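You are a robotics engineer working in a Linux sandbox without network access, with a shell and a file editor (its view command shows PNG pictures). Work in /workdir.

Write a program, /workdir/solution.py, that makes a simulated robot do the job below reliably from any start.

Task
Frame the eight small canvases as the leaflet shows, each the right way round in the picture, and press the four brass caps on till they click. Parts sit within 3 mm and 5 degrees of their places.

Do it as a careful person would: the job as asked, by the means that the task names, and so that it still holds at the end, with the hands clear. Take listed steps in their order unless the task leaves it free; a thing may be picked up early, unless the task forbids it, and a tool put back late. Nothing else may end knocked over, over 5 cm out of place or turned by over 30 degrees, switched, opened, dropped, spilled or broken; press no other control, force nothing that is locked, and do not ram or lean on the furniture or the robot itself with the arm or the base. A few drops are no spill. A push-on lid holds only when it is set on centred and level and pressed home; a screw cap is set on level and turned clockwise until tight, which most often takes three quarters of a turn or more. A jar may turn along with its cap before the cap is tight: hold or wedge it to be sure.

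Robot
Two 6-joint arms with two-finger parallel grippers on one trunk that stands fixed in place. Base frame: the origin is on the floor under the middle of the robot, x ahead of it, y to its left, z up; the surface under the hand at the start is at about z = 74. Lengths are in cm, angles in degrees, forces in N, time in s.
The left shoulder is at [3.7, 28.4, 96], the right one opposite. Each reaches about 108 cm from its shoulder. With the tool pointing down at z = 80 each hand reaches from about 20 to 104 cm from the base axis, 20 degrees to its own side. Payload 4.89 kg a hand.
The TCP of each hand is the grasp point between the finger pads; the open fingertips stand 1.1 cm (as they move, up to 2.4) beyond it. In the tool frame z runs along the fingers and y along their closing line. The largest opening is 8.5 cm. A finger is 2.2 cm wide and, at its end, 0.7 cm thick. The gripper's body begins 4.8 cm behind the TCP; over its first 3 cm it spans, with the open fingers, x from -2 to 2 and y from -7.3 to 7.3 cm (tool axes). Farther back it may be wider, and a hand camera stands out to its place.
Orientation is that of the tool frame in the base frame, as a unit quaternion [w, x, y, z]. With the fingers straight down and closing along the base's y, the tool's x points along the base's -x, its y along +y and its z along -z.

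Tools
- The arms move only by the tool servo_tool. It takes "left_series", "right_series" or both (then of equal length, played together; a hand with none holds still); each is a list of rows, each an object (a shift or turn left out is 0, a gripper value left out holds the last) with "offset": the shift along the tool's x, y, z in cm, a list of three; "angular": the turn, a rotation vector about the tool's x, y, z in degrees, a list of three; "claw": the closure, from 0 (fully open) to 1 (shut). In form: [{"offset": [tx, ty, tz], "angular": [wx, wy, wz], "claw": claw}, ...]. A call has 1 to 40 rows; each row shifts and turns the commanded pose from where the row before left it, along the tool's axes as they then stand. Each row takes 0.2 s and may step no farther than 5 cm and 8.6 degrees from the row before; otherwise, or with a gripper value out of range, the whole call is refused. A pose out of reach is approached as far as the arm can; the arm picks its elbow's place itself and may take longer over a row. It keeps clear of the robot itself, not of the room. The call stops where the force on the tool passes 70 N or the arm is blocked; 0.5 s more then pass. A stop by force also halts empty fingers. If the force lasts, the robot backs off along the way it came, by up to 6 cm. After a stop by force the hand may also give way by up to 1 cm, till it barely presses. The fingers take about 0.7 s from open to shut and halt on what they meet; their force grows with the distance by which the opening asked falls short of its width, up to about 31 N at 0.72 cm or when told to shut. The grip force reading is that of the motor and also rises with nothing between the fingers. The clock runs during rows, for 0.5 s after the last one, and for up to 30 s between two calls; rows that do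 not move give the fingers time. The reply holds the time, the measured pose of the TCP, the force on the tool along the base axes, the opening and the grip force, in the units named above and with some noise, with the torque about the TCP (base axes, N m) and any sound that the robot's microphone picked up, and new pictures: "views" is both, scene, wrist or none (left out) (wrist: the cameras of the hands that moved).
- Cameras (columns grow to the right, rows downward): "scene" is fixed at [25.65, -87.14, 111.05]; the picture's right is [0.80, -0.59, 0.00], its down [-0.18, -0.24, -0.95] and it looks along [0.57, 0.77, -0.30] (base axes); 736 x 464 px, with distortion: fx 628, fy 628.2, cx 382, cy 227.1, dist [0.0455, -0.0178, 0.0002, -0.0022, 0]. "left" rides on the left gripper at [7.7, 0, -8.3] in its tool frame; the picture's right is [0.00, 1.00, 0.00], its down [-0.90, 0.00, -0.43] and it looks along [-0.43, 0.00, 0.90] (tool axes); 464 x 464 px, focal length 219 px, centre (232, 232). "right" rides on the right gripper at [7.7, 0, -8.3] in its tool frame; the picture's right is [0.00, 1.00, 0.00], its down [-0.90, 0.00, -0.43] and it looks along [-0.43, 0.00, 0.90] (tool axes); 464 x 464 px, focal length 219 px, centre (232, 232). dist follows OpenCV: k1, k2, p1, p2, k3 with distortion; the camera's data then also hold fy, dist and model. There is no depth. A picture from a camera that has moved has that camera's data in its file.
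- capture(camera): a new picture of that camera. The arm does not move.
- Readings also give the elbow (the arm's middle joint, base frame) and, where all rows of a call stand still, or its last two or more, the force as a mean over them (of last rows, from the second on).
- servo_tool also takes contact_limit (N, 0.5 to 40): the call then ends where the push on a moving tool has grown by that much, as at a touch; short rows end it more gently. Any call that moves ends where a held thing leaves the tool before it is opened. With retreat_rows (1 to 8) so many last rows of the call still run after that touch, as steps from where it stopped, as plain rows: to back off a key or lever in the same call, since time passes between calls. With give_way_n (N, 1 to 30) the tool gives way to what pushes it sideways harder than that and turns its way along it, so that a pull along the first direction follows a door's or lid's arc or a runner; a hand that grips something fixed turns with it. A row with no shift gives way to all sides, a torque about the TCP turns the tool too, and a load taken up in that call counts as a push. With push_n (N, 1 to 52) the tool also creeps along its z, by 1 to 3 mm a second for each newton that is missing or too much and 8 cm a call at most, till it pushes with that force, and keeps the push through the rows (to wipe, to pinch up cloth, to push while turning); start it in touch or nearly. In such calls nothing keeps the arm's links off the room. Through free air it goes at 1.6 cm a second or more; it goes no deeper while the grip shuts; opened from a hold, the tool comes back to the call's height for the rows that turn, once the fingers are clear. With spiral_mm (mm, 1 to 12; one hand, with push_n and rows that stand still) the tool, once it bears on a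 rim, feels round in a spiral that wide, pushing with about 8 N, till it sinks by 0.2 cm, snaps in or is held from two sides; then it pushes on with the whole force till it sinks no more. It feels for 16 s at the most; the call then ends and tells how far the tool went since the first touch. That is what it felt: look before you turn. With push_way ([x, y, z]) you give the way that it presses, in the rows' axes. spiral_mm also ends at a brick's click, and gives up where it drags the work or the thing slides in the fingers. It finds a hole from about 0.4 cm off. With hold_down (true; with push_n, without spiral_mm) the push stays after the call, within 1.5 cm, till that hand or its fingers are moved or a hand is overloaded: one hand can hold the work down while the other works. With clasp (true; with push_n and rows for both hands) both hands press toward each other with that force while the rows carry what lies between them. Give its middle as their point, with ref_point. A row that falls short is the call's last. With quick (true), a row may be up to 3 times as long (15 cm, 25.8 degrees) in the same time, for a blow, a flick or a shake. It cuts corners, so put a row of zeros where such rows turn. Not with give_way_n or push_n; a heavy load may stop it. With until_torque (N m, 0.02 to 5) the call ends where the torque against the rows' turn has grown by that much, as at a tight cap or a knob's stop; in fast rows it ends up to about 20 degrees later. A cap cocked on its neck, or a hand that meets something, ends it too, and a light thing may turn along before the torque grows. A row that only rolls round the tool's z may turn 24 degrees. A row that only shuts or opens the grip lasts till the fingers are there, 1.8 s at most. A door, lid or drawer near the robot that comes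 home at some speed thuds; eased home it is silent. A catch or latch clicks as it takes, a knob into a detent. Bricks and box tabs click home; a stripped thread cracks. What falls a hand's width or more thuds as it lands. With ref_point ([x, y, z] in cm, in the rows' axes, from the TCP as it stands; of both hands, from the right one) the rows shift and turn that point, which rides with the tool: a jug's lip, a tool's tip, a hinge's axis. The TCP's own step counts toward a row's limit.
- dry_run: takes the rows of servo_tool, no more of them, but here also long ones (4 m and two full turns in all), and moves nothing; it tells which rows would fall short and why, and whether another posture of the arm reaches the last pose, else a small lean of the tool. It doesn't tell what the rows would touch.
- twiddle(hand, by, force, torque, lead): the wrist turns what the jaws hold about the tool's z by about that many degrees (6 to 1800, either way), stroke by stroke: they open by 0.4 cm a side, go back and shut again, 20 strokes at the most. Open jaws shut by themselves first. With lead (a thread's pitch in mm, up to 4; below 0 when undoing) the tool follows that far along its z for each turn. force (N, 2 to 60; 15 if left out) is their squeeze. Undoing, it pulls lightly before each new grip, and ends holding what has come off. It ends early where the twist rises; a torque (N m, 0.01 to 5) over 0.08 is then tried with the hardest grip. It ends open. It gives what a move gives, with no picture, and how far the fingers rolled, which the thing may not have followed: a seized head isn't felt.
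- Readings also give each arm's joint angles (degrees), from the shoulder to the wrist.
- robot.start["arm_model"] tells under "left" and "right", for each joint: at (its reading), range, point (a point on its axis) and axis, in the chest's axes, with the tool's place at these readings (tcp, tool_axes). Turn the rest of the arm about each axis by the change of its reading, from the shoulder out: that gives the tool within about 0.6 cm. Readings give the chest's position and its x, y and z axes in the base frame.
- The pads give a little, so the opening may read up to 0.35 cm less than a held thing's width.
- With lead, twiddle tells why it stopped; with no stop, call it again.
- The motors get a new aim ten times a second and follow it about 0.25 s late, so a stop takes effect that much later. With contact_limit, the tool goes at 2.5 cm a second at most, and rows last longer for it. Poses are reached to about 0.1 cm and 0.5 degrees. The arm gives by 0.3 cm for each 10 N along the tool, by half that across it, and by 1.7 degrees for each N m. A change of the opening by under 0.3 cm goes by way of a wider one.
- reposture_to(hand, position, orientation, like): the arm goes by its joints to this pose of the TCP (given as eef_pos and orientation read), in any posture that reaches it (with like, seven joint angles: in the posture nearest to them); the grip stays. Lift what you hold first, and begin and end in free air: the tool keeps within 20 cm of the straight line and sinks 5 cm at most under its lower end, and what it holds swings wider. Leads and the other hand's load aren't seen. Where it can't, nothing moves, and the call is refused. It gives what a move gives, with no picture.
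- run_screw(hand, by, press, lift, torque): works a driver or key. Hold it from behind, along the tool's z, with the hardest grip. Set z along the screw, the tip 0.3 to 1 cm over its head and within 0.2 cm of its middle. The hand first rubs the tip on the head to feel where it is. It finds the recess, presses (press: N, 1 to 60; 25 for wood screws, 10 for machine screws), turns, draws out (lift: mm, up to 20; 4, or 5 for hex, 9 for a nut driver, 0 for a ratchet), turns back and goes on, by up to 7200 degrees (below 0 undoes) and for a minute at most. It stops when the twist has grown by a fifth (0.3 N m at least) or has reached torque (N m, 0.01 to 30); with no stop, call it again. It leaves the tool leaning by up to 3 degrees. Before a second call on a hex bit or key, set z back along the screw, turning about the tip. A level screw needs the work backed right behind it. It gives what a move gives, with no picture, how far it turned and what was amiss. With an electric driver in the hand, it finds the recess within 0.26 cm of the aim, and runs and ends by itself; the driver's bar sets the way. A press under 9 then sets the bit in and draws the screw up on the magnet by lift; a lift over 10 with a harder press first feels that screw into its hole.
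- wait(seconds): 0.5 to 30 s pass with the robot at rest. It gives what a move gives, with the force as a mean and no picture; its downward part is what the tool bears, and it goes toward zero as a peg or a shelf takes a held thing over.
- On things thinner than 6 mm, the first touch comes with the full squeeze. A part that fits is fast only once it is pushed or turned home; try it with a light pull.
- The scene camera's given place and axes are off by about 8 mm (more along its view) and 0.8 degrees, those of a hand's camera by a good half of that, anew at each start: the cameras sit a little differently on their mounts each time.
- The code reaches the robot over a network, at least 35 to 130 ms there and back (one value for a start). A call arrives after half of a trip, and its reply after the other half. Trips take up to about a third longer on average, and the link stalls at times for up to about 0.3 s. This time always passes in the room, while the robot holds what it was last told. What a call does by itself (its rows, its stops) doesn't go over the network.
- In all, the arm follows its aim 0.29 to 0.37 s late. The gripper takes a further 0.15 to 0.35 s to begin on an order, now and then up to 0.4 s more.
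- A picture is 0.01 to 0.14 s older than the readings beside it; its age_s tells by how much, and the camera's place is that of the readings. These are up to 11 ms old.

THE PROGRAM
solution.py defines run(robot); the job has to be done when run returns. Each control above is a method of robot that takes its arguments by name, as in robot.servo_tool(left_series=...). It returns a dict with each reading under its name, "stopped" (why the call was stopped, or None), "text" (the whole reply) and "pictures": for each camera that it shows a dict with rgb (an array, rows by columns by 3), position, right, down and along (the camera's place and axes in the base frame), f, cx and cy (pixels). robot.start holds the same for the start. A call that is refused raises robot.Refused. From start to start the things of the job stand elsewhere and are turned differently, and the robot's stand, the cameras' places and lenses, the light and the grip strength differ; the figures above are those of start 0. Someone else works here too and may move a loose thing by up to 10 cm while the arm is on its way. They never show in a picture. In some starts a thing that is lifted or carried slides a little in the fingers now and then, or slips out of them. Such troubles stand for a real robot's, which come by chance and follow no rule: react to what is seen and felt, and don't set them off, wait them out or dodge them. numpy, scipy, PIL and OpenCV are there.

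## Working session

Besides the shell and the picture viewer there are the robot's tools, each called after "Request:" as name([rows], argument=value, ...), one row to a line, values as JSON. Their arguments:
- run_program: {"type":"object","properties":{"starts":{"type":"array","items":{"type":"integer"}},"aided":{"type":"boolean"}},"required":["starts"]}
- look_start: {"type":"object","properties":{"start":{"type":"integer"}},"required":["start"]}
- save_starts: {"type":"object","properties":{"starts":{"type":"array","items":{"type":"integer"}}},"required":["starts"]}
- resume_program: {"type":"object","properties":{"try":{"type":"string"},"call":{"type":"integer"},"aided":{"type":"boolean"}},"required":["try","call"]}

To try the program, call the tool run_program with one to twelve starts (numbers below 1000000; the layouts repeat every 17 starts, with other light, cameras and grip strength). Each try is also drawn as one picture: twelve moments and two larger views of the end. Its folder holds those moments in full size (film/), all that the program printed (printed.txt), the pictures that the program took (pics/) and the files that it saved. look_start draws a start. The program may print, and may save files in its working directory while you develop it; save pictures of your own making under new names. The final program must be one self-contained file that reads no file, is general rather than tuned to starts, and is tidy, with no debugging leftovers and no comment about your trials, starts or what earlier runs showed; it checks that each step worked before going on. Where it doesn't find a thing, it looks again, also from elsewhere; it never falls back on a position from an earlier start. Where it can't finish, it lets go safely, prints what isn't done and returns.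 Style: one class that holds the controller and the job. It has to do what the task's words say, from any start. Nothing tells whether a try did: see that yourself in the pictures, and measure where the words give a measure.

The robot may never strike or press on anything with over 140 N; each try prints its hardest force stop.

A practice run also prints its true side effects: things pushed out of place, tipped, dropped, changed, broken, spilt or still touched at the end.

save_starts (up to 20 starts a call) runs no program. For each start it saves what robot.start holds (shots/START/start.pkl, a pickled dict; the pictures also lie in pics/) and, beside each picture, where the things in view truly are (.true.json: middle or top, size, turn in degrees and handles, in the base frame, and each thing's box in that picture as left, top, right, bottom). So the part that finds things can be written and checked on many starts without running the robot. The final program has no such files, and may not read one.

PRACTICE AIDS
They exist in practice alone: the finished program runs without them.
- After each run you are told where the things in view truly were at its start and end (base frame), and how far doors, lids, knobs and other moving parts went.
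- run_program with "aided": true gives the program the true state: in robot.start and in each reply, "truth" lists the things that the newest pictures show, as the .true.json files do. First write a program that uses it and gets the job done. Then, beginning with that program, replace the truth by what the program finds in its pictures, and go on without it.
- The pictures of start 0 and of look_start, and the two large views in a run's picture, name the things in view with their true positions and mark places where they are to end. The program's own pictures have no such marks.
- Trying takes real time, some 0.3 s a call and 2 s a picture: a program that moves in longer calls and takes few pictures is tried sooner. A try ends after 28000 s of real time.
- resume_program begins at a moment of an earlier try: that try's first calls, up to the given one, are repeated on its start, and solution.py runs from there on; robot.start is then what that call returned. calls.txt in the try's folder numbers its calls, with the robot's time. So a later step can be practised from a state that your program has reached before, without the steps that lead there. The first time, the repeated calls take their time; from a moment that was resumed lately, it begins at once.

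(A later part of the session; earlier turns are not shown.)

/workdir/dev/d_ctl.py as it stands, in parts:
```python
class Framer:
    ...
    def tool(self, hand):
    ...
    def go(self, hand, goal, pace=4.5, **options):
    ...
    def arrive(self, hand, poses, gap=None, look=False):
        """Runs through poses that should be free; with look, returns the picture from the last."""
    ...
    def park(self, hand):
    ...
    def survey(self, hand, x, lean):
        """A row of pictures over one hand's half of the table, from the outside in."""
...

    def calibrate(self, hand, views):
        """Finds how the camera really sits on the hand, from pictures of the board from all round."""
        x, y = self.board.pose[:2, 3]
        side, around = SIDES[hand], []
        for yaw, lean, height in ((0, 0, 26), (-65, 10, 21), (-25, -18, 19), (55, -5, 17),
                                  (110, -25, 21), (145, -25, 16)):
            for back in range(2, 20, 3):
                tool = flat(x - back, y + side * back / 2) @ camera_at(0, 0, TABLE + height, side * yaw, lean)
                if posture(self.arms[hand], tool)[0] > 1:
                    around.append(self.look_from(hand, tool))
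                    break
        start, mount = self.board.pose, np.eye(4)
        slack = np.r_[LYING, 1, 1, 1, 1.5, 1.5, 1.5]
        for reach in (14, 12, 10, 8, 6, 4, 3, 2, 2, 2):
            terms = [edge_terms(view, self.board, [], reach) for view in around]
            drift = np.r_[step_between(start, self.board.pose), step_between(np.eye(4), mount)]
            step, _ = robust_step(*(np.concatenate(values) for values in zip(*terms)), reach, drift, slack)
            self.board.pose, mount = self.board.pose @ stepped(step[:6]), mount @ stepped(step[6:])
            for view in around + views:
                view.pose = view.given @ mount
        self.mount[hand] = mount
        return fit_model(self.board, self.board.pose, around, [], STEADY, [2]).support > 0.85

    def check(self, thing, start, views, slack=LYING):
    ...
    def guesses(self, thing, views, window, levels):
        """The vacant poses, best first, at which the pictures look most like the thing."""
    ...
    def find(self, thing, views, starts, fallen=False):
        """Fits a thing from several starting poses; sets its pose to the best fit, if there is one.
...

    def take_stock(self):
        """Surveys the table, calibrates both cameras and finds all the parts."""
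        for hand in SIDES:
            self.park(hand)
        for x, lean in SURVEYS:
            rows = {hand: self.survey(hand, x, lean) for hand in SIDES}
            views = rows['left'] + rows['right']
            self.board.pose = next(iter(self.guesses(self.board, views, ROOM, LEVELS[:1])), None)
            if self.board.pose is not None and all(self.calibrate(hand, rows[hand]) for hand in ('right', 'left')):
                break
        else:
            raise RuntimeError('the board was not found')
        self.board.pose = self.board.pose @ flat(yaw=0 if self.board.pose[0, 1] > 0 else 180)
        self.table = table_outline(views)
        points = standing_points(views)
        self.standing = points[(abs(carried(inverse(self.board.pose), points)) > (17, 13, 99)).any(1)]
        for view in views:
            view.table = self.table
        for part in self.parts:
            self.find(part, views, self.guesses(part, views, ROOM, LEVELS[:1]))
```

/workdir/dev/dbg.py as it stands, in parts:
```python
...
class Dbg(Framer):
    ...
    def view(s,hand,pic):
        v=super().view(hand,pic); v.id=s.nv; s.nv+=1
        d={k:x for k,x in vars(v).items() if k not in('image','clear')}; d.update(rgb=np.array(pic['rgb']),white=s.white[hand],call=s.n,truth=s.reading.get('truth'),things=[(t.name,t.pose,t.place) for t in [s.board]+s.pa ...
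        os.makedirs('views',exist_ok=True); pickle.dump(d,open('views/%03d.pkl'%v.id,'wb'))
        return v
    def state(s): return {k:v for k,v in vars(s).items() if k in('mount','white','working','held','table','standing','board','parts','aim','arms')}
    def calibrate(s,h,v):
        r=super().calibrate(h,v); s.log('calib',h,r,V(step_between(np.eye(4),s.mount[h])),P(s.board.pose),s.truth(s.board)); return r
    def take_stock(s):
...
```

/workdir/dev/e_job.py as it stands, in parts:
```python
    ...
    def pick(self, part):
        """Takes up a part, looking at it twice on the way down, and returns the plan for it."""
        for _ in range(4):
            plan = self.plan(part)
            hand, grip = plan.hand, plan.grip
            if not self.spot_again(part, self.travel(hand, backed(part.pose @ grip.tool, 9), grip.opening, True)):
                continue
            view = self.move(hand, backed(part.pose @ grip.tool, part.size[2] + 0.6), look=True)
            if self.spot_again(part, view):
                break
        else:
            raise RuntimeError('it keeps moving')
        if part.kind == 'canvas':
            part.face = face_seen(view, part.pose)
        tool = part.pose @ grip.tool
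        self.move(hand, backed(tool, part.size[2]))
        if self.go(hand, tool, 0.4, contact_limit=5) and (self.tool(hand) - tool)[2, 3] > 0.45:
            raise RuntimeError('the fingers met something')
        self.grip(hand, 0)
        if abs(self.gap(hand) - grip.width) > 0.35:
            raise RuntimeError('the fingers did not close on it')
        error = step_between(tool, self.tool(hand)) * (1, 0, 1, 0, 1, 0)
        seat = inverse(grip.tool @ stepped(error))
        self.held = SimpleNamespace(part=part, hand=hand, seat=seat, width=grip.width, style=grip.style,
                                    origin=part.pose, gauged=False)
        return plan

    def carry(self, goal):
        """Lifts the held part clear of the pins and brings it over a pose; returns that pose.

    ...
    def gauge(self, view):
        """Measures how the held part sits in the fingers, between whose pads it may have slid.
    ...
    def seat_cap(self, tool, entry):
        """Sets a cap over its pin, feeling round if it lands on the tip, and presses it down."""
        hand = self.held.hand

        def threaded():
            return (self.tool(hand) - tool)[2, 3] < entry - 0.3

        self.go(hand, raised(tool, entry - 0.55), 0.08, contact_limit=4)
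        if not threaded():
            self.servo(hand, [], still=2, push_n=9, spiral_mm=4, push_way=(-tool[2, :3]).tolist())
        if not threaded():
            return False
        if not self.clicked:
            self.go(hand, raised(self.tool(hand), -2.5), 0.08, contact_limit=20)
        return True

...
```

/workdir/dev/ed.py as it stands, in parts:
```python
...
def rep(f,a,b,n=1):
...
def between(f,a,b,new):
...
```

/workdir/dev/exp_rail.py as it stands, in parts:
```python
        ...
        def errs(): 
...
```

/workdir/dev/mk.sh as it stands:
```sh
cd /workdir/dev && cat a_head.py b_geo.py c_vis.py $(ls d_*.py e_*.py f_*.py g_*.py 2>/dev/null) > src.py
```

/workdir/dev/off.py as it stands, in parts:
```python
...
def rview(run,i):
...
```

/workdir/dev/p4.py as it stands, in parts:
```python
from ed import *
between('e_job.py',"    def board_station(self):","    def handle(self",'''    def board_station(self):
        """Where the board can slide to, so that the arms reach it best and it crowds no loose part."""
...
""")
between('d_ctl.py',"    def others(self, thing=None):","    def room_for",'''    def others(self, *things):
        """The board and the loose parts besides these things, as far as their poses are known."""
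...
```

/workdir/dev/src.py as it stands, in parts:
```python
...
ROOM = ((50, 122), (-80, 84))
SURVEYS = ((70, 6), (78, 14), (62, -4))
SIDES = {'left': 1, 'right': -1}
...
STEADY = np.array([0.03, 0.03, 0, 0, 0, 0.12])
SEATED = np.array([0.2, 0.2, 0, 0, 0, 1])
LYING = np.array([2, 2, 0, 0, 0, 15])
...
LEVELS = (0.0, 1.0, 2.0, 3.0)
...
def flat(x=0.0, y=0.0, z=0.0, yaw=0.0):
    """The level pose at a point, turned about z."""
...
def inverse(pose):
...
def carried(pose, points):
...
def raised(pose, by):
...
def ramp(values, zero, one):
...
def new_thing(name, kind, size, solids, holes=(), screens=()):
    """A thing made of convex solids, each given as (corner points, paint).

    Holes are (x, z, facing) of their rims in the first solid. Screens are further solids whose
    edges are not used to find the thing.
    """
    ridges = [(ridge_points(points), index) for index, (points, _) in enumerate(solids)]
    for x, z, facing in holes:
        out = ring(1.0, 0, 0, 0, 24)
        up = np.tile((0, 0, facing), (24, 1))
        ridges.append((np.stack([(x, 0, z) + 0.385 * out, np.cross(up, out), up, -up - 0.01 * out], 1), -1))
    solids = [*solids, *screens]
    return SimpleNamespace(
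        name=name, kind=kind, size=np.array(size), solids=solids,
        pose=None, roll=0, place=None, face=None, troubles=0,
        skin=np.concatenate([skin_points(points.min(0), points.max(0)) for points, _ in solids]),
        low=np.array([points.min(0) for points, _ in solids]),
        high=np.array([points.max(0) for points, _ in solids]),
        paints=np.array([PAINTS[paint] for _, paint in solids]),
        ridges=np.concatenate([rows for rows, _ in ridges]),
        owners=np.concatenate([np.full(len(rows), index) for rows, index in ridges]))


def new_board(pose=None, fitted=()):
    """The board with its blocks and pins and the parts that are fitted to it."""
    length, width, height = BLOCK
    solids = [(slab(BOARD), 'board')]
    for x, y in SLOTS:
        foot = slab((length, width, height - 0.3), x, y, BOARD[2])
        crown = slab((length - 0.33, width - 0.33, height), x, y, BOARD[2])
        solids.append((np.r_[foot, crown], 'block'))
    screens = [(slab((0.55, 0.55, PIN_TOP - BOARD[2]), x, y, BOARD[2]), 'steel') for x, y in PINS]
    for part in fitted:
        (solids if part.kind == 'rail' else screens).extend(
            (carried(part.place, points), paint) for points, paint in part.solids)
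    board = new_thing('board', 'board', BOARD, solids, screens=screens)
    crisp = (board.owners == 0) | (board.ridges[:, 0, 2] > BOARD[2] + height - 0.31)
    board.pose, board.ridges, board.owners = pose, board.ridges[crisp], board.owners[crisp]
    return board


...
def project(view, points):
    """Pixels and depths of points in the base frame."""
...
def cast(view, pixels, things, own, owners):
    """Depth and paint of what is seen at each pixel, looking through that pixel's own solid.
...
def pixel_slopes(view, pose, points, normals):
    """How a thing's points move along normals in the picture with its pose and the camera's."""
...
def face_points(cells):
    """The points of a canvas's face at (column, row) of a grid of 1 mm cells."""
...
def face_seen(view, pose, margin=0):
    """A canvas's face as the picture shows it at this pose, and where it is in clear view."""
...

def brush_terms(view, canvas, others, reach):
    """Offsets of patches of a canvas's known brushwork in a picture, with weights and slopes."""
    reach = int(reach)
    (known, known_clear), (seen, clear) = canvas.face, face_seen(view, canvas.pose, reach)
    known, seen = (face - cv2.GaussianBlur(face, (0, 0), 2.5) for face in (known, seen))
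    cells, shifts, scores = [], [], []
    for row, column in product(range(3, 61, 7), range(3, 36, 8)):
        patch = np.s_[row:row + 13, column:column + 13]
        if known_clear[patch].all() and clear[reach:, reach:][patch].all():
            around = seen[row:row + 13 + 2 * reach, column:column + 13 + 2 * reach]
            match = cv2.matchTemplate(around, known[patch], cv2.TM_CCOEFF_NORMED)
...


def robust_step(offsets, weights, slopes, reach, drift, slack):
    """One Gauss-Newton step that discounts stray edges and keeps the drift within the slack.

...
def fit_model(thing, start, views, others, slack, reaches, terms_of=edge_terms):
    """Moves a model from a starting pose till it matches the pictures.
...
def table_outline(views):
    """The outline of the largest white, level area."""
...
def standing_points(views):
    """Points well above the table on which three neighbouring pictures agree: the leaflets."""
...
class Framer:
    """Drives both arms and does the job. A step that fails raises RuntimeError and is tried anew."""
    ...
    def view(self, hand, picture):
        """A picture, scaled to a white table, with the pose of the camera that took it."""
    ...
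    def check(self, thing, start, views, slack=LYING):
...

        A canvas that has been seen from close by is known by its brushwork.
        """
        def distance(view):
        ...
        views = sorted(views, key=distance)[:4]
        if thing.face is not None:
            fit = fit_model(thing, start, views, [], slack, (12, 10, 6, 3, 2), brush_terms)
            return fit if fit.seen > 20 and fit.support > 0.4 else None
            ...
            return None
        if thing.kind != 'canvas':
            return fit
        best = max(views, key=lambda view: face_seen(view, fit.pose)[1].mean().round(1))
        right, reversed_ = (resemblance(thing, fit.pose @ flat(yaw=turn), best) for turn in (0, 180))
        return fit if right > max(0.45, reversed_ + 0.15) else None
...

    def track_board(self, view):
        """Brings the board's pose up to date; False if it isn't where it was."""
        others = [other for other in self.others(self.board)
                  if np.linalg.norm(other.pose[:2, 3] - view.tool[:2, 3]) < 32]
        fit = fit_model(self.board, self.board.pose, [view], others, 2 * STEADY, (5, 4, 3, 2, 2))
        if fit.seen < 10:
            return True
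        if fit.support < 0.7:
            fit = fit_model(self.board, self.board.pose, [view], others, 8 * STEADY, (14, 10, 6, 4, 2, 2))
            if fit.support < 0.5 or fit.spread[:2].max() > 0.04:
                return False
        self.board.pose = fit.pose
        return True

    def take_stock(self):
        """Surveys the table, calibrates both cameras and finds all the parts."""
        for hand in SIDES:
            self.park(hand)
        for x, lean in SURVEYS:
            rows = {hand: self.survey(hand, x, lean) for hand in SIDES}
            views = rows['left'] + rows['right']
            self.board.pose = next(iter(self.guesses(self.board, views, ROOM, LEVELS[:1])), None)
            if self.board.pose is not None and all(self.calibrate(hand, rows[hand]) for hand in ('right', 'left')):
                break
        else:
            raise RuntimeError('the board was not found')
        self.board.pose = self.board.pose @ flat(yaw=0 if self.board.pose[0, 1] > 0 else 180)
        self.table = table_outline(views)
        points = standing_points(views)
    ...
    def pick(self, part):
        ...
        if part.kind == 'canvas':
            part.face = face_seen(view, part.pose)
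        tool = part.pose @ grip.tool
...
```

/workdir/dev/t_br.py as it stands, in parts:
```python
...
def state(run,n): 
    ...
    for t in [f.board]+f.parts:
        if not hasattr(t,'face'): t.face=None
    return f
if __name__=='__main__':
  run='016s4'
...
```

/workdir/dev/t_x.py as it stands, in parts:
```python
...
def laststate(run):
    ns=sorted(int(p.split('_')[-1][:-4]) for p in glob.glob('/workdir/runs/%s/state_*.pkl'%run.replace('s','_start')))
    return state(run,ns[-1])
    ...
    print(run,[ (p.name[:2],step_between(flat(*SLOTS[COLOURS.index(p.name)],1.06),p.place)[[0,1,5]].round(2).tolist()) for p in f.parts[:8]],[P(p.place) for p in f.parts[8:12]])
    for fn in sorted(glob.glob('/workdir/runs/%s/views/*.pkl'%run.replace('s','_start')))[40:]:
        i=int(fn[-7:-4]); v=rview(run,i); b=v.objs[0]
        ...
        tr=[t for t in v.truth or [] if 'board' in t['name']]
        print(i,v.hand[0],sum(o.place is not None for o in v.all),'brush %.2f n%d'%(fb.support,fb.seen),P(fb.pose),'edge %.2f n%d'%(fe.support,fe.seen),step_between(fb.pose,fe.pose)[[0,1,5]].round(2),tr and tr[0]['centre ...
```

```bash
cd /workdir/dev; mkdir -p bak/v023; cp ?_*.py src.py bak/v023/; cat > t_ed.py <<'E'
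from ed import *
# ---- known faces
rep('b_geo.py',"pose=None, roll=0, place=None, face=None, troubles=0,","pose=None, roll=0, place=None, faces=[], troubles=0,")
rep('b_geo.py',"""    board.pose, board.ridges, board.owners = pose, board.ridges[crisp], board.owners[crisp]
""","""    board.pose, board.ridges, board.owners = pose, board.ridges[crisp], board.owners[crisp]
    board.faces = [(part.place, face) for part in fitted for _, face in part.faces]
""")
between('c_vis.py','def brush_terms','def robust_step','''def brush_terms(view, thing, others, reach):
    """Offsets of patches of known brushwork in a picture, with their weights and slopes."""
    reach, patches = int(reach), []
    for place, (known, known_clear) in thing.faces:
        pose = thing.pose @ place
        seen, clear = face_seen(view, pose, reach)
        known, seen = (face - cv2.GaussianBlur(face, (0, 0), 2.5) for face in (known, seen))
        cells = np.array(list(product(range(3, 36, 8), range(3, 61, 7))))
        points = carried(pose, face_points(cells + 6))
        pixels, depths = project(view, points)
        hidden = cast(view, pixels, [thing] + others, None, None)[0] < depths - 0.6
        for (column, row), point in zip(cells[~hidden], points[~hidden]):
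            patch = np.s_[row:row + 13, column:column + 13]
            if known_clear[patch].all() and clear[reach:, reach:][patch].all():
                around = seen[row:row + 13 + 2 * reach, column:column + 13 + 2 * reach]
                patches.append((point, pose[:3, :2] * (0.1, -0.1), known[patch], around))
    points, found, scores = [], [], []
    for point, cell, known, around in patches[::len(patches) // 64 + 1]:
        match = cv2.matchTemplate(around, known, cv2.TM_CCOEFF_NORMED)
        _, score, _, peak = cv2.minMaxLoc(cv2.resize(match, None, fx=5, fy=5, interpolation=cv2.INTER_LANCZOS4))
        points.append(point)
        found.append(point + cell @ ((np.array(peak) - 2) / 5 - reach))
        scores.append(score)
    points, found = np.reshape(points, (-1, 3)), np.reshape(found, (-1, 3))
    offsets = project(view, found)[0] - project(view, points)[0]
    slopes = pixel_slopes(view, thing.pose, points.repeat(2, 0), np.tile(np.eye(2), (len(points), 1)))
    return offsets.ravel(), ramp(np.repeat(scores, 2), 0.4, 0.7), slopes


''')
rep('e_job.py',"part.face = face_seen(view, part.pose)","part.faces = [(np.eye(4), face_seen(view, part.pose))]")
rep('d_ctl.py',"""        A canvas that has been seen from close by is known by its brushwork.
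""","""        A canvas that has been seen from close by is known by its brushwork, and so is a board
        that carries such canvases.
""")
rep('d_ctl.py',"        if thing.face is not None:\n","        if thing.kind == 'canvas' and thing.faces:\n")
rep('d_ctl.py',"""        if thing.kind != 'canvas':
            return fit
""","""        if thing.kind != 'canvas':
            painted = fit_model(thing, fit.pose, views, [], SEATED, (4, 2), brush_terms)
            return None if painted.seen > 20 and painted.support < 0.3 else fit
""")
between('d_ctl.py','    def track_board','    def take_stock','''    def track_board(self, view):
        """Brings the board's pose up to date; False if it isn't where it was.

        Its edges tell the pose best, but the canvases on it are harder to mistake.
        """
        board = self.board
        others = [other for other in self.others(board) if np.linalg.norm((other.pose - view.tool)[:2, 3]) < 32]

        def by_edges(start):
            return fit_model(board, start, [view], others, 2 * STEADY, (5, 4, 3, 2, 2))

        fit = by_edges(board.pose)
        painted = fit_model(board, board.pose, [view], others, 8 * STEADY, (12, 6, 3, 2), brush_terms)
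        if painted.seen > 20:
            if painted.support < 0.3:
                return False
            if fit.support < 0.7 or np.linalg.norm((painted.pose - fit.pose)[:2, 3]) > 0.35:
                fit = by_edges(painted.pose)
        elif fit.seen < 10:
            return True
        elif fit.support < 0.7:
            fit = fit_model(board, board.pose, [view], others, 8 * STEADY, (14, 10, 6, 4, 2, 2))
            if fit.support < 0.5 or fit.spread[:2].max() > 0.04:
                return False
        board.pose = fit.pose
        return True

''')
E
cat ed.py; python t_ed.py && sh mk.sh; grep -n "\.face\b" *.py | grep -v "^src_old\|^t_\|^p[0-9]"
```

```text
import sys
def rep(f,a,b,n=1):
    s=open('/workdir/dev/'+f).read()
    assert s.count(a)==n,(f,s.count(a),a[:70])
    open('/workdir/dev/'+f,'w').write(s.replace(a,b))
def between(f,a,b,new):
    s=open('/workdir/dev/'+f).read()
    assert s.count(a)==1,(f,s.count(a),a)
    i=s.index(a); j=s.index(b,i+1) if b else len(s)
    open('/workdir/dev/'+f,'w').write(s[:i]+new+s[j:])
off.py:65:            if v.held[2] is not None: o.face=v.held[2]
```

```bash
cd /workdir/dev; python - <<'E'
from ed import *
rep('dbg.py',"getattr(s.held.part,'face',None)","s.held.part.faces")
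rep('off.py',"if v.held[2] is not None: o.face=v.held[2]","o.faces=v.held[2] if isinstance(v.held[2],list) else [(np.eye(4),v.held[2])] if v.held[2] is not None else []")
rep('t_br.py',"        if not hasattr(t,'face'): t.face=None","        if not hasattr(t,'faces'): t.faces=[(np.eye(4),t.face)] if getattr(t,'face',None) is not None else []")
E
cat > t_tb.py <<'E'
from t_br import *
import src
def laststate(run):
    ns=sorted(int(p.split('_')[-1][:-4]) for p in glob.glob('/workdir/runs/%s/state_*.pkl'%run.replace('s','_start')))
    return state(run,ns[-1])
def at(run,i,f0):
    v=rview(run,i); f=Framer.__new__(Framer); f.table=v.table; f.parts=v.all[1:]
    for p in f.parts:
        if p.kind=='canvas': p.faces=[q for q in f0.parts if q.name==p.name][0].faces
    f.board=new_board(v.all[0].pose,[p for p in f.parts if p.place is not None]); return f,v
if __name__=='__main__':
  sup=[]
  for run in sys.argv[1:]:
    f0=laststate(run); n=0; T=0; errs=[]
    for fn in sorted(glob.glob('/workdir/runs/%s/views/*.pkl'%run.replace('s','_start')))[24:125]:
        i=int(fn[-7:-4]); f,v=at(run,i,f0)
        tr=[t for t in v.truth or [] if 'board' in t['name']]
        if not tr or not f.board.faces: continue
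        c=np.array(tr[0]['centre'][:2]); e0=np.linalg.norm(f.board.pose[:2,3]-c)
        pa=fit_model(f.board,f.board.pose,[v],f.others(f.board),8*STEADY,(12,6,3,2),brush_terms)
        t=time.time(); r=f.track_board(v); T+=time.time()-t; n+=1
        e1=np.linalg.norm(f.board.pose[:2,3]-c)
        if e0<.5 and pa.seen>20: sup.append(pa.support)
        if (not r and e0<1) or (r and e1>.25): print('  ',run,i,r,'err %.2f -> %.2f'%(e0,e1),'brush %.2f n%d'%(pa.support,pa.seen),len(f.board.faces))
        if r and e1<1: errs.append(e1)
    print(run,n,'%.2fs'%(T/n),'rms %.3f'%np.sqrt(np.mean(np.square(errs))),flush=True)
  print(np.sort(sup)[:12].round(2),len(sup))
E
(python t_tb.py 023s21 023s8 023s18 023s3 022s6 022s2 > /tmp/o1 2>&1 &) ; python t_tb.py 023s14 023s16 023s22 022s9 022s13 022s15 > /tmp/o2 2>&1; sleep 20; cat /tmp/o1 /tmp/o2
```

```text
Still running in the background as job /tmp/bash_jobs.1000/ed41ed16ab44 (pid 6834).
```

```bash
cd /workdir/dev; cat > t_ed.py <<'E'
from ed import *
rep('d_ctl.py','''        self.mount[hand] = mount
        return fit_model(self.board, self.board.pose, around, [], STEADY, [2]).support > 0.85
''','''        self.mount[hand] = mount
        return fit_model(self.board, self.board.pose, around, [], STEADY, [2]).support > 0.85
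''')
rep('d_ctl.py','''        start, mount = self.board.pose, np.eye(4)
        slack = np.r_[LYING, 1, 1, 1, 1.5, 1.5, 1.5]
        for reach in (14, 12, 10, 8, 6, 4, 3, 2, 2, 2):
''','''        start, mount = self.board.pose, self.mount[hand]
        slack = np.r_[LYING, 1, 1, 1, 1.5, 1.5, 1.5]
        for reach in (14, 12, 10, 8, 6, 4, 3, 2, 2, 2):
''')
rep('d_ctl.py','''            for view in around + views:
                view.pose = view.given @ mount
        self.mount[hand] = mount
        return fit_model(self.board, self.board.pose, around, [], STEADY, [2]).support > 0.85
''','''            for view in around:
                view.pose = view.given @ mount
        if fit_model(self.board, self.board.pose, around, [], STEADY, [2]).support < 0.85:
            return False
        self.mount[hand] = mount
        return True
''')
rep('d_ctl.py','def calibrate(self, hand, views):','def calibrate(self, hand):')
between('d_ctl.py','    def take_stock','','''    def take_stock(self):
        """Surveys the table, calibrates both cameras and finds all the parts."""
        for hand in SIDES:
            self.park(hand)
        taken = []
        for x, lean in SURVEYS[:1] + SURVEYS:
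            views = [view for hand in SIDES for view in self.survey(hand, x, lean)]
            taken += views
            self.board.pose = next(iter(self.guesses(self.board, views, ROOM, LEVELS[:1])), None)
            if self.board.pose is not None and self.calibrate('right') and self.calibrate('left'):
                break
        else:
            raise RuntimeError('the board was not found')
        self.board.pose = self.board.pose @ flat(yaw=0 if self.board.pose[0, 1] > 0 else 180)
        for view in taken:
            view.pose = view.given @ self.mount[view.hand]
        self.table = table_outline(taken)
        points = standing_points(views)
        self.standing = points[(abs(carried(inverse(self.board.pose), points)) > (17, 13, 99)).any(1)]
        for view in views:
            view.table = self.table
        for part in self.parts:
            self.find(part, views, self.guesses(part, views, ROOM, LEVELS[:1]))
''')
rep('dbg.py',"def calibrate(s,h,v):\n        r=super().calibrate(h,v)","def calibrate(s,h):\n        r=super().calibrate(h)")
rep('e_job.py','''                                    origin=part.pose, gauged=False)
        return plan
''','''                                    origin=part.pose, gauged=False)
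        if part.kind == 'rail' and not part.roll:
            self.gauge(self.arrive(hand, [], look=True))
        return plan
''')
rep('e_job.py','''        if not threaded():
            return False
        if not self.clicked:
            self.go(hand, raised(self.tool(hand), -2.5), 0.08, contact_limit=20)
        return True
''','''        if not threaded():
            return False
        return self.clicked or self.go(hand, raised(self.tool(hand), -2.5), 0.08, contact_limit=20) or self.clicked
''')
E
python t_ed.py; sh mk.sh; grep -h "c20" ../runs/023_start*/log.txt | cut -c1-200 | awk '{print $6, $NF, $(NF-1),$(NF-2),$(NF-3)}' | sort | uniq -c | head -30
```

```text
      1 1.67 TOUCH snap heard: 1.65
      1 1.70 TOUCH 1.67 gap .01]
      1 1.79 TOUCH snap heard: 1.63
      1 1.91 TOUCH snap heard: 1.62
      1 1.97 TOUCH snap heard: 1.64
      1 1.99 TOUCH snap heard: 1.68
      1 2.08 TOUCH snap heard: 1.65
      1 2.09 TOUCH 1.68 gap .02]
      1 2.13 TOUCH snap heard: 1.65
      1 2.13 TOUCH snap heard: 1.68
      1 2.13 TOUCH snap heard: 1.69
      1 2.14 TOUCH snap heard: 1.64
      1 2.18 TOUCH snap heard: 1.72
      2 2.26 TOUCH snap heard: 1.68
      1 2.26 TOUCH snap heard: 1.69
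      1 2.34 TOUCH snap heard: 1.63
      1 2.34 TOUCH snap heard: 1.65
      1 2.40 TOUCH snap heard: 1.64
```

```bash
sleep 30; cat /tmp/o1 /tmp/o2 | cut -c1-150; pgrep -f t_tb
```

```text
   023s21 35 False err 0.07 -> 0.07 brush 0.00 n0 2
   023s21 91 False err 0.20 -> 0.20 brush 0.00 n0 8
   023s21 96 True err 0.20 -> 0.27 brush 0.53 n30 8
   023s21 115 True err 2.68 -> 2.68 brush 0.00 n0 8
   023s21 116 True err 2.68 -> 2.68 brush 0.00 n0 8
   023s21 124 True err 2.09 -> 2.09 brush 0.00 n0 8
023s21 96 0.38s rms 0.119
   023s8 69 False err 0.03 -> 0.03 brush 0.00 n0 8
   023s8 81 False err 0.03 -> 0.03 brush 0.00 n0 8
023s8 70 0.37s rms 0.066
   023s18 36 False err 0.03 -> 0.03 brush 0.00 n0 2
   023s18 71 False err 0.11 -> 0.11 brush 0.00 n0 8
   023s18 77 False err 0.04 -> 0.04 brush 0.00 n0 8
   023s18 90 True err 0.10 -> 0.26 brush 0.89 n126 8
   023s18 91 False err 0.10 -> 0.10 brush 0.00 n0 8
023s18 82 0.38s rms 0.098
   023s3 35 False err 0.04 -> 0.04 brush 0.00 n0 2
   023s3 72 False err 0.03 -> 0.03 brush 0.00 n0 8
023s3 65 0.30s rms 0.076
   022s6 47 False err 0.04 -> 0.04 brush 0.00 n0 4
022s6 62 0.28s rms 0.081
   022s2 40 True err 0.13 -> 0.25 brush 0.00 n0 4
   022s2 66 False err 0.01 -> 0.01 brush 0.00 n0 8
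   022s2 69 False err 0.16 -> 0.16 brush 0.00 n0 8
022s2 66 0.30s rms 0.095
[0.53 0.54 0.55 0.56 0.57 0.59 0.6  0.61 0.62 0.62 0.63 0.63] 262
   023s14 38 False err 0.04 -> 0.04 brush 0.00 n0 1
   023s14 48 False err 0.07 -> 0.07 brush 0.00 n0 2
   023s14 70 False err 0.03 -> 0.03 brush 0.00 n0 7
023s14 72 0.26s rms 0.066
   023s16 74 False err 0.06 -> 0.06 brush 1.00 n8 8
   023s16 103 False err 0.13 -> 0.13 brush 1.00 n4 8
023s16 81 0.34s rms 0.091
   023s22 43 False err 0.09 -> 0.09 brush 0.00 n0 2
   023s22 59 False err 0.03 -> 0.03 brush 0.30 n54 5
   023s22 71 False err 0.14 -> 0.14 brush 0.00 n0 7
   023s22 98 True err 0.30 -> 0.26 brush 0.86 n80 8
   023s22 99 True err 0.26 -> 0.28 brush 0.00 n0 8
   023s22 100 True err 0.26 -> 0.26 brush 0.00 n0 8
023s22 68 0.37s rms 0.108
022s9 65 0.30s rms 0.070
   022s13 53 False err 0.01 -> 0.01 brush 0.40 n20 7
   022s13 54 False err 0.01 -> 0.01 brush 0.00 n0 7
022s13 65 0.31s rms 0.077
   022s15 29 False err 0.02 -> 0.02 brush 0.00 n0 1
   022s15 55 False err 0.10 -> 0.10 brush 0.00 n0 7
022s15 61 0.31s rms 0.100
[0.3  0.51 0.51 0.6  0.61 0.64 0.64 0.64 0.65 0.65 0.65 0.66] 232
```

```bash
cd /workdir/dev; sed -i 's/painted.support < 0.3 else fit/painted.support < 0.25 else fit/; s/if painted.support < 0.3:/if painted.support < 0.25:/' d_ctl.py; sh mk.sh; cat mk.sh sum.sh; python -c "import src"; cat ../solution.py
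```

```text
cd /workdir/dev && cat a_head.py b_geo.py c_vis.py $(ls d_*.py e_*.py f_*.py g_*.py 2>/dev/null) > src.py
#!/bin/sh
# short digest of run logs
for d in /workdir/runs/$1_start${2:-*}; do echo "## $d"; grep -E 'TROUBLE|SEARCH|found|GAUGE|rail False|station|stock|Traceback|END|heard: [^s]|left the|out of reach|spot \(|calib . False|Error' $d/log.txt | sed 's/ err \[[^]]*\]//; s/ t0.0//g; s/ 74.00//g' | cut -c1-${3:-200}; done
import sys; sys.path.insert(0,'/workdir/dev')
from dbg import run
```

Request:
run_program(starts=[21,24,18,25,26,27], aided=true)

```text
start 21: the program ran to its end; ended at 744 s after 360 calls; force stops 0; side effects: none; picture: runs/024_start21/film.png
truly, at the start (base frame, cm): backing board middle [80.9, 4.6, 76.2], turned -22.0 degrees; blue mini canvas middle [81.8, 50.5, 74.8], turned 166.0 degrees; yellow mini canvas middle [70.4, 29.1, 74.8], turned 99.0 degrees; orange mini canvas middle [93.9, 38.5, 74.8], turned -38.0 degrees; purple mini canvas middle [81.3, 27.5, 74.8], turned 75.0 degrees; teal mini canvas middle [91.7, 26.2, 74.8], turned -80.0 degrees; green mini canvas middle [68.8, 52.4, 74.8], turned 101.0 degrees; brown mini canvas middle [69.0, 42.9, 74.8], turned -27.0 degrees; red mini canvas middle [81.4, 38.4, 74.8], turned -68.0 degrees; long frame rail middle [79.5, -16.6, 75.2], turned 6.0 degrees; long frame rail middle [82.9, -22.7, 75.2], turned 1.0 degrees; short frame rail middle [77.6, -28.4, 75.2], turned -3.0 degrees; short frame rail middle [88.4, -43.7, 75.2], turned -173.0 degrees; corner cap middle [97.9, -17.7, 74.8], turned -50.0 degrees; corner cap middle [81.8, -37.2, 74.8], turned 62.0 degrees; corner cap middle [102.0, -28.6, 74.8], turned 111.0 degrees
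truly, at the end (base frame, cm): backing board middle [79.4, -12.2, 76.2], turned -2.0 degrees; blue mini canvas middle [70.0, -7.4, 75.9], turned -2.0 degrees; yellow mini canvas middle [76.4, -7.7, 75.9], turned -3.0 degrees; orange mini canvas middle [82.9, -7.8, 75.9], turned -2.0 degrees; purple mini canvas middle [89.2, -8.0, 75.9], turned -2.0 degrees; teal mini canvas middle [69.7, -16.2, 75.9], turned -2.0 degrees; green mini canvas middle [76.2, -16.5, 75.9], turned -2.0 degrees; brown mini canvas middle [82.6, -16.7, 75.9], turned -2.0 degrees; red mini canvas middle [89.0, -16.9, 75.9], turned -2.0 degrees; long frame rail middle [79.1, -22.7, 76.3], turned -2.0 degrees; long frame rail middle [79.9, -1.6, 76.3], turned -2.0 degrees; short frame rail middle [94.0, -12.7, 76.3], turned 88.0 degrees; short frame rail middle [65.0, -11.6, 76.3], turned -92.0 degrees; corner cap middle [93.5, -23.3, 78.4], turned -50.0 degrees; corner cap middle [65.4, -1.2, 78.4], turned 92.0 degrees; corner cap middle [64.6, -22.2, 78.4], turned 114.0 degrees
The picture is framed and all four caps clicked.

start 24: the program ran to its end; ended at 698 s after 329 calls; force stops 0; side effects: none; picture: runs/024_start24/film.png
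truly, at the start (base frame, cm): backing board middle [82.5, 12.1, 76.2], turned 174.0 degrees; blue mini canvas middle [83.7, 56.3, 74.8], turned 78.0 degrees; yellow mini canvas middle [66.7, 30.3, 74.8], turned 86.0 degrees; orange mini canvas middle [102.1, 41.9, 74.8], turned -116.0 degrees; purple mini canvas middle [81.2, 30.3, 74.8], turned 91.0 degrees; teal mini canvas middle [90.7, 31.5, 74.8], turned -89.0 degrees; green mini canvas middle [69.8, 49.9, 74.8], turned -96.0 degrees; brown mini canvas middle [69.7, 40.0, 74.8], turned 107.0 degrees; red mini canvas middle [81.2, 44.8, 74.8], turned 122.0 degrees; long frame rail middle [83.2, -12.1, 75.2], turned 1.0 degrees; long frame rail middle [80.0, -17.3, 75.2], turned 4.0 degrees; short frame rail middle [80.3, -23.6, 75.2], turned 2.0 degrees; short frame rail middle [79.1, -39.0, 75.2], turned -98.0 degrees; corner cap middle [99.3, -23.9, 74.8], turned -106.0 degrees; corner cap middle [93.1, -38.0, 74.8], turned 131.0 degrees; corner cap middle [94.6, -30.2, 74.8], turned -153.0 degrees
truly, at the end (base frame, cm): backing board middle [78.9, -7.3, 76.2], turned -179.0 degrees; blue mini canvas middle [69.4, -2.9, 75.9], turned 1.0 degrees; yellow mini canvas middle [75.7, -2.9, 75.9], turned -1.0 degrees; orange mini canvas middle [82.1, -2.8, 75.9], turned 1.0 degrees; purple mini canvas middle [88.4, -2.7, 75.9], turned 1.0 degrees; teal mini canvas middle [69.3, -11.8, 75.9], turned 1.0 degrees; green mini canvas middle [75.9, -11.7, 75.9], turned 1.0 degrees; brown mini canvas middle [82.3, -11.7, 75.9], turned 1.0 degrees; red mini canvas middle [88.6, -11.6, 75.9], turned 1.0 degrees; long frame rail middle [79.1, -17.8, 76.3], turned 1.0 degrees; long frame rail middle [78.9, 3.3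, 76.3], turned 1.0 degrees; short frame rail middle [93.4, -7.1, 76.3], turned 91.0 degrees; short frame rail middle [64.5, -7.4, 76.3], turned -90.0 degrees; corner cap middle [64.6, -18.0, 78.4], turned -100.0 degrees; corner cap middle [93.5, -17.7, 78.4], turned 152.0 degrees; corner cap middle [64.4, 3.1, 78.4], turned -123.0 degrees
The picture is framed and all four caps clicked.

start 18: the program ran to its end; ended at 885 s after 409 calls; force stops 0; side effects: none; picture: runs/024_start18/film.png
truly, at the start (base frame, cm): backing board middle [84.2, -4.0, 76.2], turned -154.0 degrees; blue mini canvas middle [80.8, 34.4, 74.8], turned -95.0 degrees; yellow mini canvas middle [69.5, 17.5, 74.8], turned 87.0 degrees; orange mini canvas middle [92.7, 35.4, 74.8], turned -88.0 degrees; purple mini canvas middle [79.5, 18.5, 74.8], turned 78.0 degrees; teal mini canvas middle [94.3, 20.7, 74.8], turned -89.0 degrees; green mini canvas middle [78.6, 47.6, 74.8], turned -159.0 degrees; brown mini canvas middle [66.8, 27.1, 74.8], turned 49.0 degrees; red mini canvas middle [84.1, 26.9, 74.8], turned -97.0 degrees; long frame rail middle [86.4, -24.6, 75.2], turned -1.0 degrees; long frame rail middle [87.5, -29.7, 75.2], turned -3.0 degrees; short frame rail middle [76.7, -37.7, 75.2], turned 2.0 degrees; short frame rail middle [77.2, -51.5, 75.2], turned -47.0 degrees; corner cap middle [95.2, -35.1, 74.8], turned -80.0 degrees; corner cap middle [90.2, -44.4, 74.8], turned 52.0 degrees; corner cap middle [94.6, -39.5, 74.8], turned -7.0 degrees
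truly, at the end (base frame, cm): backing board middle [79.1, -7.6, 76.2], turned 179.0 degrees; blue mini canvas middle [88.6, -12.3, 75.9], turned 179.0 degrees; yellow mini canvas middle [82.2, -12.2, 75.9], turned 179.0 degrees; orange mini canvas middle [75.8, -11.9, 75.9], turned 179.0 degrees; purple mini canvas middle [69.3, -11.9, 75.9], turned 179.0 degrees; teal mini canvas middle [88.9, -3.4, 75.9], turned 179.0 degrees; green mini canvas middle [82.4, -3.2, 75.9], turned 179.0 degrees; brown mini canvas middle [76.0, -3.2, 75.9], turned 179.0 degrees; red mini canvas middle [69.6, -3.0, 75.9], turned 179.0 degrees; long frame rail middle [78.8, -18.3, 76.3], turned -1.0 degrees; long frame rail middle [79.3, 3.0, 76.3], turned -1.0 degrees; short frame rail middle [93.6, -8.0, 76.3], turned 89.0 degrees; short frame rail middle [64.6, -7.4, 76.3], turned 89.0 degrees; corner cap middle [64.4, -17.8, 78.4], turned -63.0 degrees; corner cap middle [93.3, -18.5, 78.4], turned 87.0 degrees; corner cap middle [64.9, 3.2, 78.4], turned 29.0 degrees
teal: it slipped out of the fingers
long rail: it slipped out of the fingers
cap: it slipped out of the fingers
cap: it slipped out of the fingers
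The picture is framed and all four caps clicked.

start 25: the program ran to its end; ended at 660 s after 323 calls; force stops 0; side effects: none; picture: runs/024_start25/film.png
truly, at the start (base frame, cm): backing board middle [83.3, -2.3, 76.2], turned -94.0 degrees; blue mini canvas middle [81.6, 41.6, 74.8], turned 75.0 degrees; yellow mini canvas middle [69.8, 22.5, 74.8], turned 86.0 degrees; orange mini canvas middle [94.2, 31.4, 74.8], turned -55.0 degrees; purple mini canvas middle [80.7, 18.5, 74.8], turned 90.0 degrees; teal mini canvas middle [97.3, 18.8, 74.8], turned -93.0 degrees; green mini canvas middle [71.3, 39.6, 74.8], turned -9.0 degrees; brown mini canvas middle [67.1, 29.6, 74.8], turned 91.0 degrees; red mini canvas middle [80.4, 30.5, 74.8], turned 150.0 degrees; long frame rail middle [82.0, -21.5, 75.2], turned 1.0 degrees; long frame rail middle [81.1, -27.0, 75.2], turned 0.0 degrees; short frame rail middle [78.1, -34.0, 75.2], turned 7.0 degrees; short frame rail middle [86.1, -50.2, 75.2], turned 8.0 degrees; corner cap middle [99.7, -25.8, 74.8], turned -89.0 degrees; corner cap middle [96.3, -36.8, 74.8], turned 0.0 degrees; corner cap middle [107.2, -36.1, 74.8], turned -180.0 degrees
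truly, at the end (base frame, cm): backing board middle [76.4, -2.8, 76.2], turned -90.0 degrees; blue mini canvas middle [80.9, 6.8, 75.9], turned -90.0 degrees; yellow mini canvas middle [81.0, 0.3, 75.9], turned -90.0 degrees; orange mini canvas middle [80.9, -6.1, 75.9], turned -90.0 degrees; purple mini canvas middle [80.9, -12.5, 75.9], turned -90.0 degrees; teal mini canvas middle [72.1, 6.8, 75.9], turned -90.0 degrees; green mini canvas middle [72.0, 0.4, 75.9], turned -90.0 degrees; brown mini canvas middle [72.0, -6.0, 75.9], turned -90.0 degrees; red mini canvas middle [72.0, -12.4, 75.9], turned -90.0 degrees; long frame rail middle [87.1, -2.8, 76.3], turned 90.0 degrees; long frame rail middle [65.8, -2.8, 76.3], turned 90.0 degrees; short frame rail middle [76.5, -17.3, 76.3], turned 0.0 degrees; short frame rail middle [76.5, 11.7, 76.3], turned 0.0 degrees; corner cap middle [87.0, 11.6, 78.4], turned -73.0 degrees; corner cap middle [87.0, -17.3, 78.4], turned -170.0 degrees; corner cap middle [65.9, -17.2, 78.4], turned -48.0 degrees
The picture is framed and all four caps clicked.

start 26: the program ran to its end; ended at 732 s after 346 calls; force stops 0; side effects: none; picture: runs/024_start26/film.png
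truly, at the start (base frame, cm): backing board middle [79.8, 13.6, 76.2], turned -88.0 degrees; blue mini canvas middle [93.8, 57.6, 74.8], turned 46.0 degrees; yellow mini canvas middle [69.6, 35.6, 74.8], turned -73.0 degrees; orange mini canvas middle [96.9, 45.7, 74.8], turned 100.0 degrees; purple mini canvas middle [79.4, 37.2, 74.8], turned -5.0 degrees; teal mini canvas middle [95.5, 35.3, 74.8], turned -82.0 degrees; green mini canvas middle [75.0, 68.4, 74.8], turned 31.0 degrees; brown mini canvas middle [69.7, 49.3, 74.8], turned 78.0 degrees; red mini canvas middle [81.3, 49.9, 74.8], turned -59.0 degrees; long frame rail middle [81.1, -6.7, 75.2], turned 1.0 degrees; long frame rail middle [86.9, -11.2, 75.2], turned 0.0 degrees; short frame rail middle [74.7, -16.3, 75.2], turned -3.0 degrees; short frame rail middle [74.2, -34.1, 75.2], turned -83.0 degrees; corner cap middle [89.8, -18.6, 74.8], turned -64.0 degrees; corner cap middle [85.8, -28.3, 74.8], turned 14.0 degrees; corner cap middle [105.3, -9.8, 74.8], turned -158.0 degrees
truly, at the end (base frame, cm): backing board middle [76.0, 11.2, 76.2], turned -88.0 degrees; blue mini canvas middle [80.1, 21.0, 75.9], turned -88.0 degrees; yellow mini canvas middle [80.3, 14.5, 75.9], turned -88.0 degrees; orange mini canvas middle [80.4, 8.1, 75.9], turned -88.0 degrees; purple mini canvas middle [80.7, 1.7, 75.9], turned -88.0 degrees; teal mini canvas middle [71.2, 20.7, 75.9], turned -88.0 degrees; green mini canvas middle [71.4, 14.2, 75.9], turned -88.0 degrees; brown mini canvas middle [71.6, 7.8, 75.9], turned -88.0 degrees; red mini canvas middle [71.9, 1.4, 75.9], turned -88.0 degrees; long frame rail middle [65.4, 10.8, 76.3], turned 92.0 degrees; long frame rail middle [86.6, 11.5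, 76.3], turned -88.0 degrees; short frame rail middle [76.5, -3.2, 76.3], turned 2.0 degrees; short frame rail middle [75.6, 25.7, 76.3], turned 2.0 degrees; corner cap middle [65.0, 25.3, 78.4], turned -37.0 degrees; corner cap middle [65.9, -3.6, 78.4], turned 37.0 degrees; corner cap middle [86.9, -2.9, 78.4], turned -92.0 degrees
The picture is framed and all four caps clicked.

start 27: the program ran to its end; ended at 912 s after 458 calls; force stops 0; side effects: none; picture: runs/024_start27/film.png
truly, at the start (base frame, cm): backing board middle [84.7, 8.7, 76.2], turned 100.0 degrees; blue mini canvas middle [87.0, 56.1, 74.8], turned -146.0 degrees; yellow mini canvas middle [65.6, 30.9, 74.8], turned 172.0 degrees; orange mini canvas middle [95.3, 41.5, 74.8], turned 5.0 degrees; purple mini canvas middle [82.1, 32.5, 74.8], turned 168.0 degrees; teal mini canvas middle [95.6, 31.6, 74.8], turned -106.0 degrees; green mini canvas middle [74.6, 58.1, 74.8], turned -18.0 degrees; brown mini canvas middle [72.0, 45.6, 74.8], turned -3.0 degrees; red mini canvas middle [85.5, 43.7, 74.8], turned -96.0 degrees; long frame rail middle [90.2, -12.5, 75.2], turned 1.0 degrees; long frame rail middle [78.9, -17.8, 75.2], turned -5.0 degrees; short frame rail middle [106.1, -33.9, 75.2], turned 82.0 degrees; short frame rail middle [80.4, -32.4, 75.2], turned 135.0 degrees; corner cap middle [96.9, -21.6, 74.8], turned -98.0 degrees; corner cap middle [96.2, -40.1, 74.8], turned 97.0 degrees; corner cap middle [100.8, -20.7, 74.8], turned -160.0 degrees
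truly, at the end (base frame, cm): backing board middle [77.4, -12.9, 76.2], turned 95.0 degrees; blue mini canvas middle [80.9, -2.8, 75.9], turned -85.0 degrees; yellow mini canvas middle [81.5, -9.2, 75.9], turned -85.0 degrees; orange mini canvas middle [82.0, -15.6, 75.9], turned -85.0 degrees; purple mini canvas middle [82.7, -22.0, 75.9], turned -85.0 degrees; teal mini canvas middle [72.2, -3.7, 75.9], turned -85.0 degrees; green mini canvas middle [72.7, -10.0, 75.9], turned -85.0 degrees; brown mini canvas middle [73.2, -16.4, 75.9], turned -86.0 degrees; red mini canvas middle [73.7, -22.9, 75.9], turned -85.0 degrees; long frame rail middle [66.8, -13.8, 76.3], turned 95.0 degrees; long frame rail middle [87.9, -11.9, 76.3], turned -85.0 degrees; short frame rail middle [76.1, 1.6, 76.3], turned 5.0 degrees; short frame rail middle [78.6, -27.2, 76.3], turned -175.0 degrees; corner cap middle [89.1, -26.4, 78.4], turned -99.0 degrees; corner cap middle [68.1, -28.2, 78.4], turned 101.0 degrees; corner cap middle [65.6, 0.6, 78.4], turned -133.0 degrees
orange: it slipped out of the fingers
cap: it slipped out of the fingers
The picture is framed and all four caps clicked.
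```

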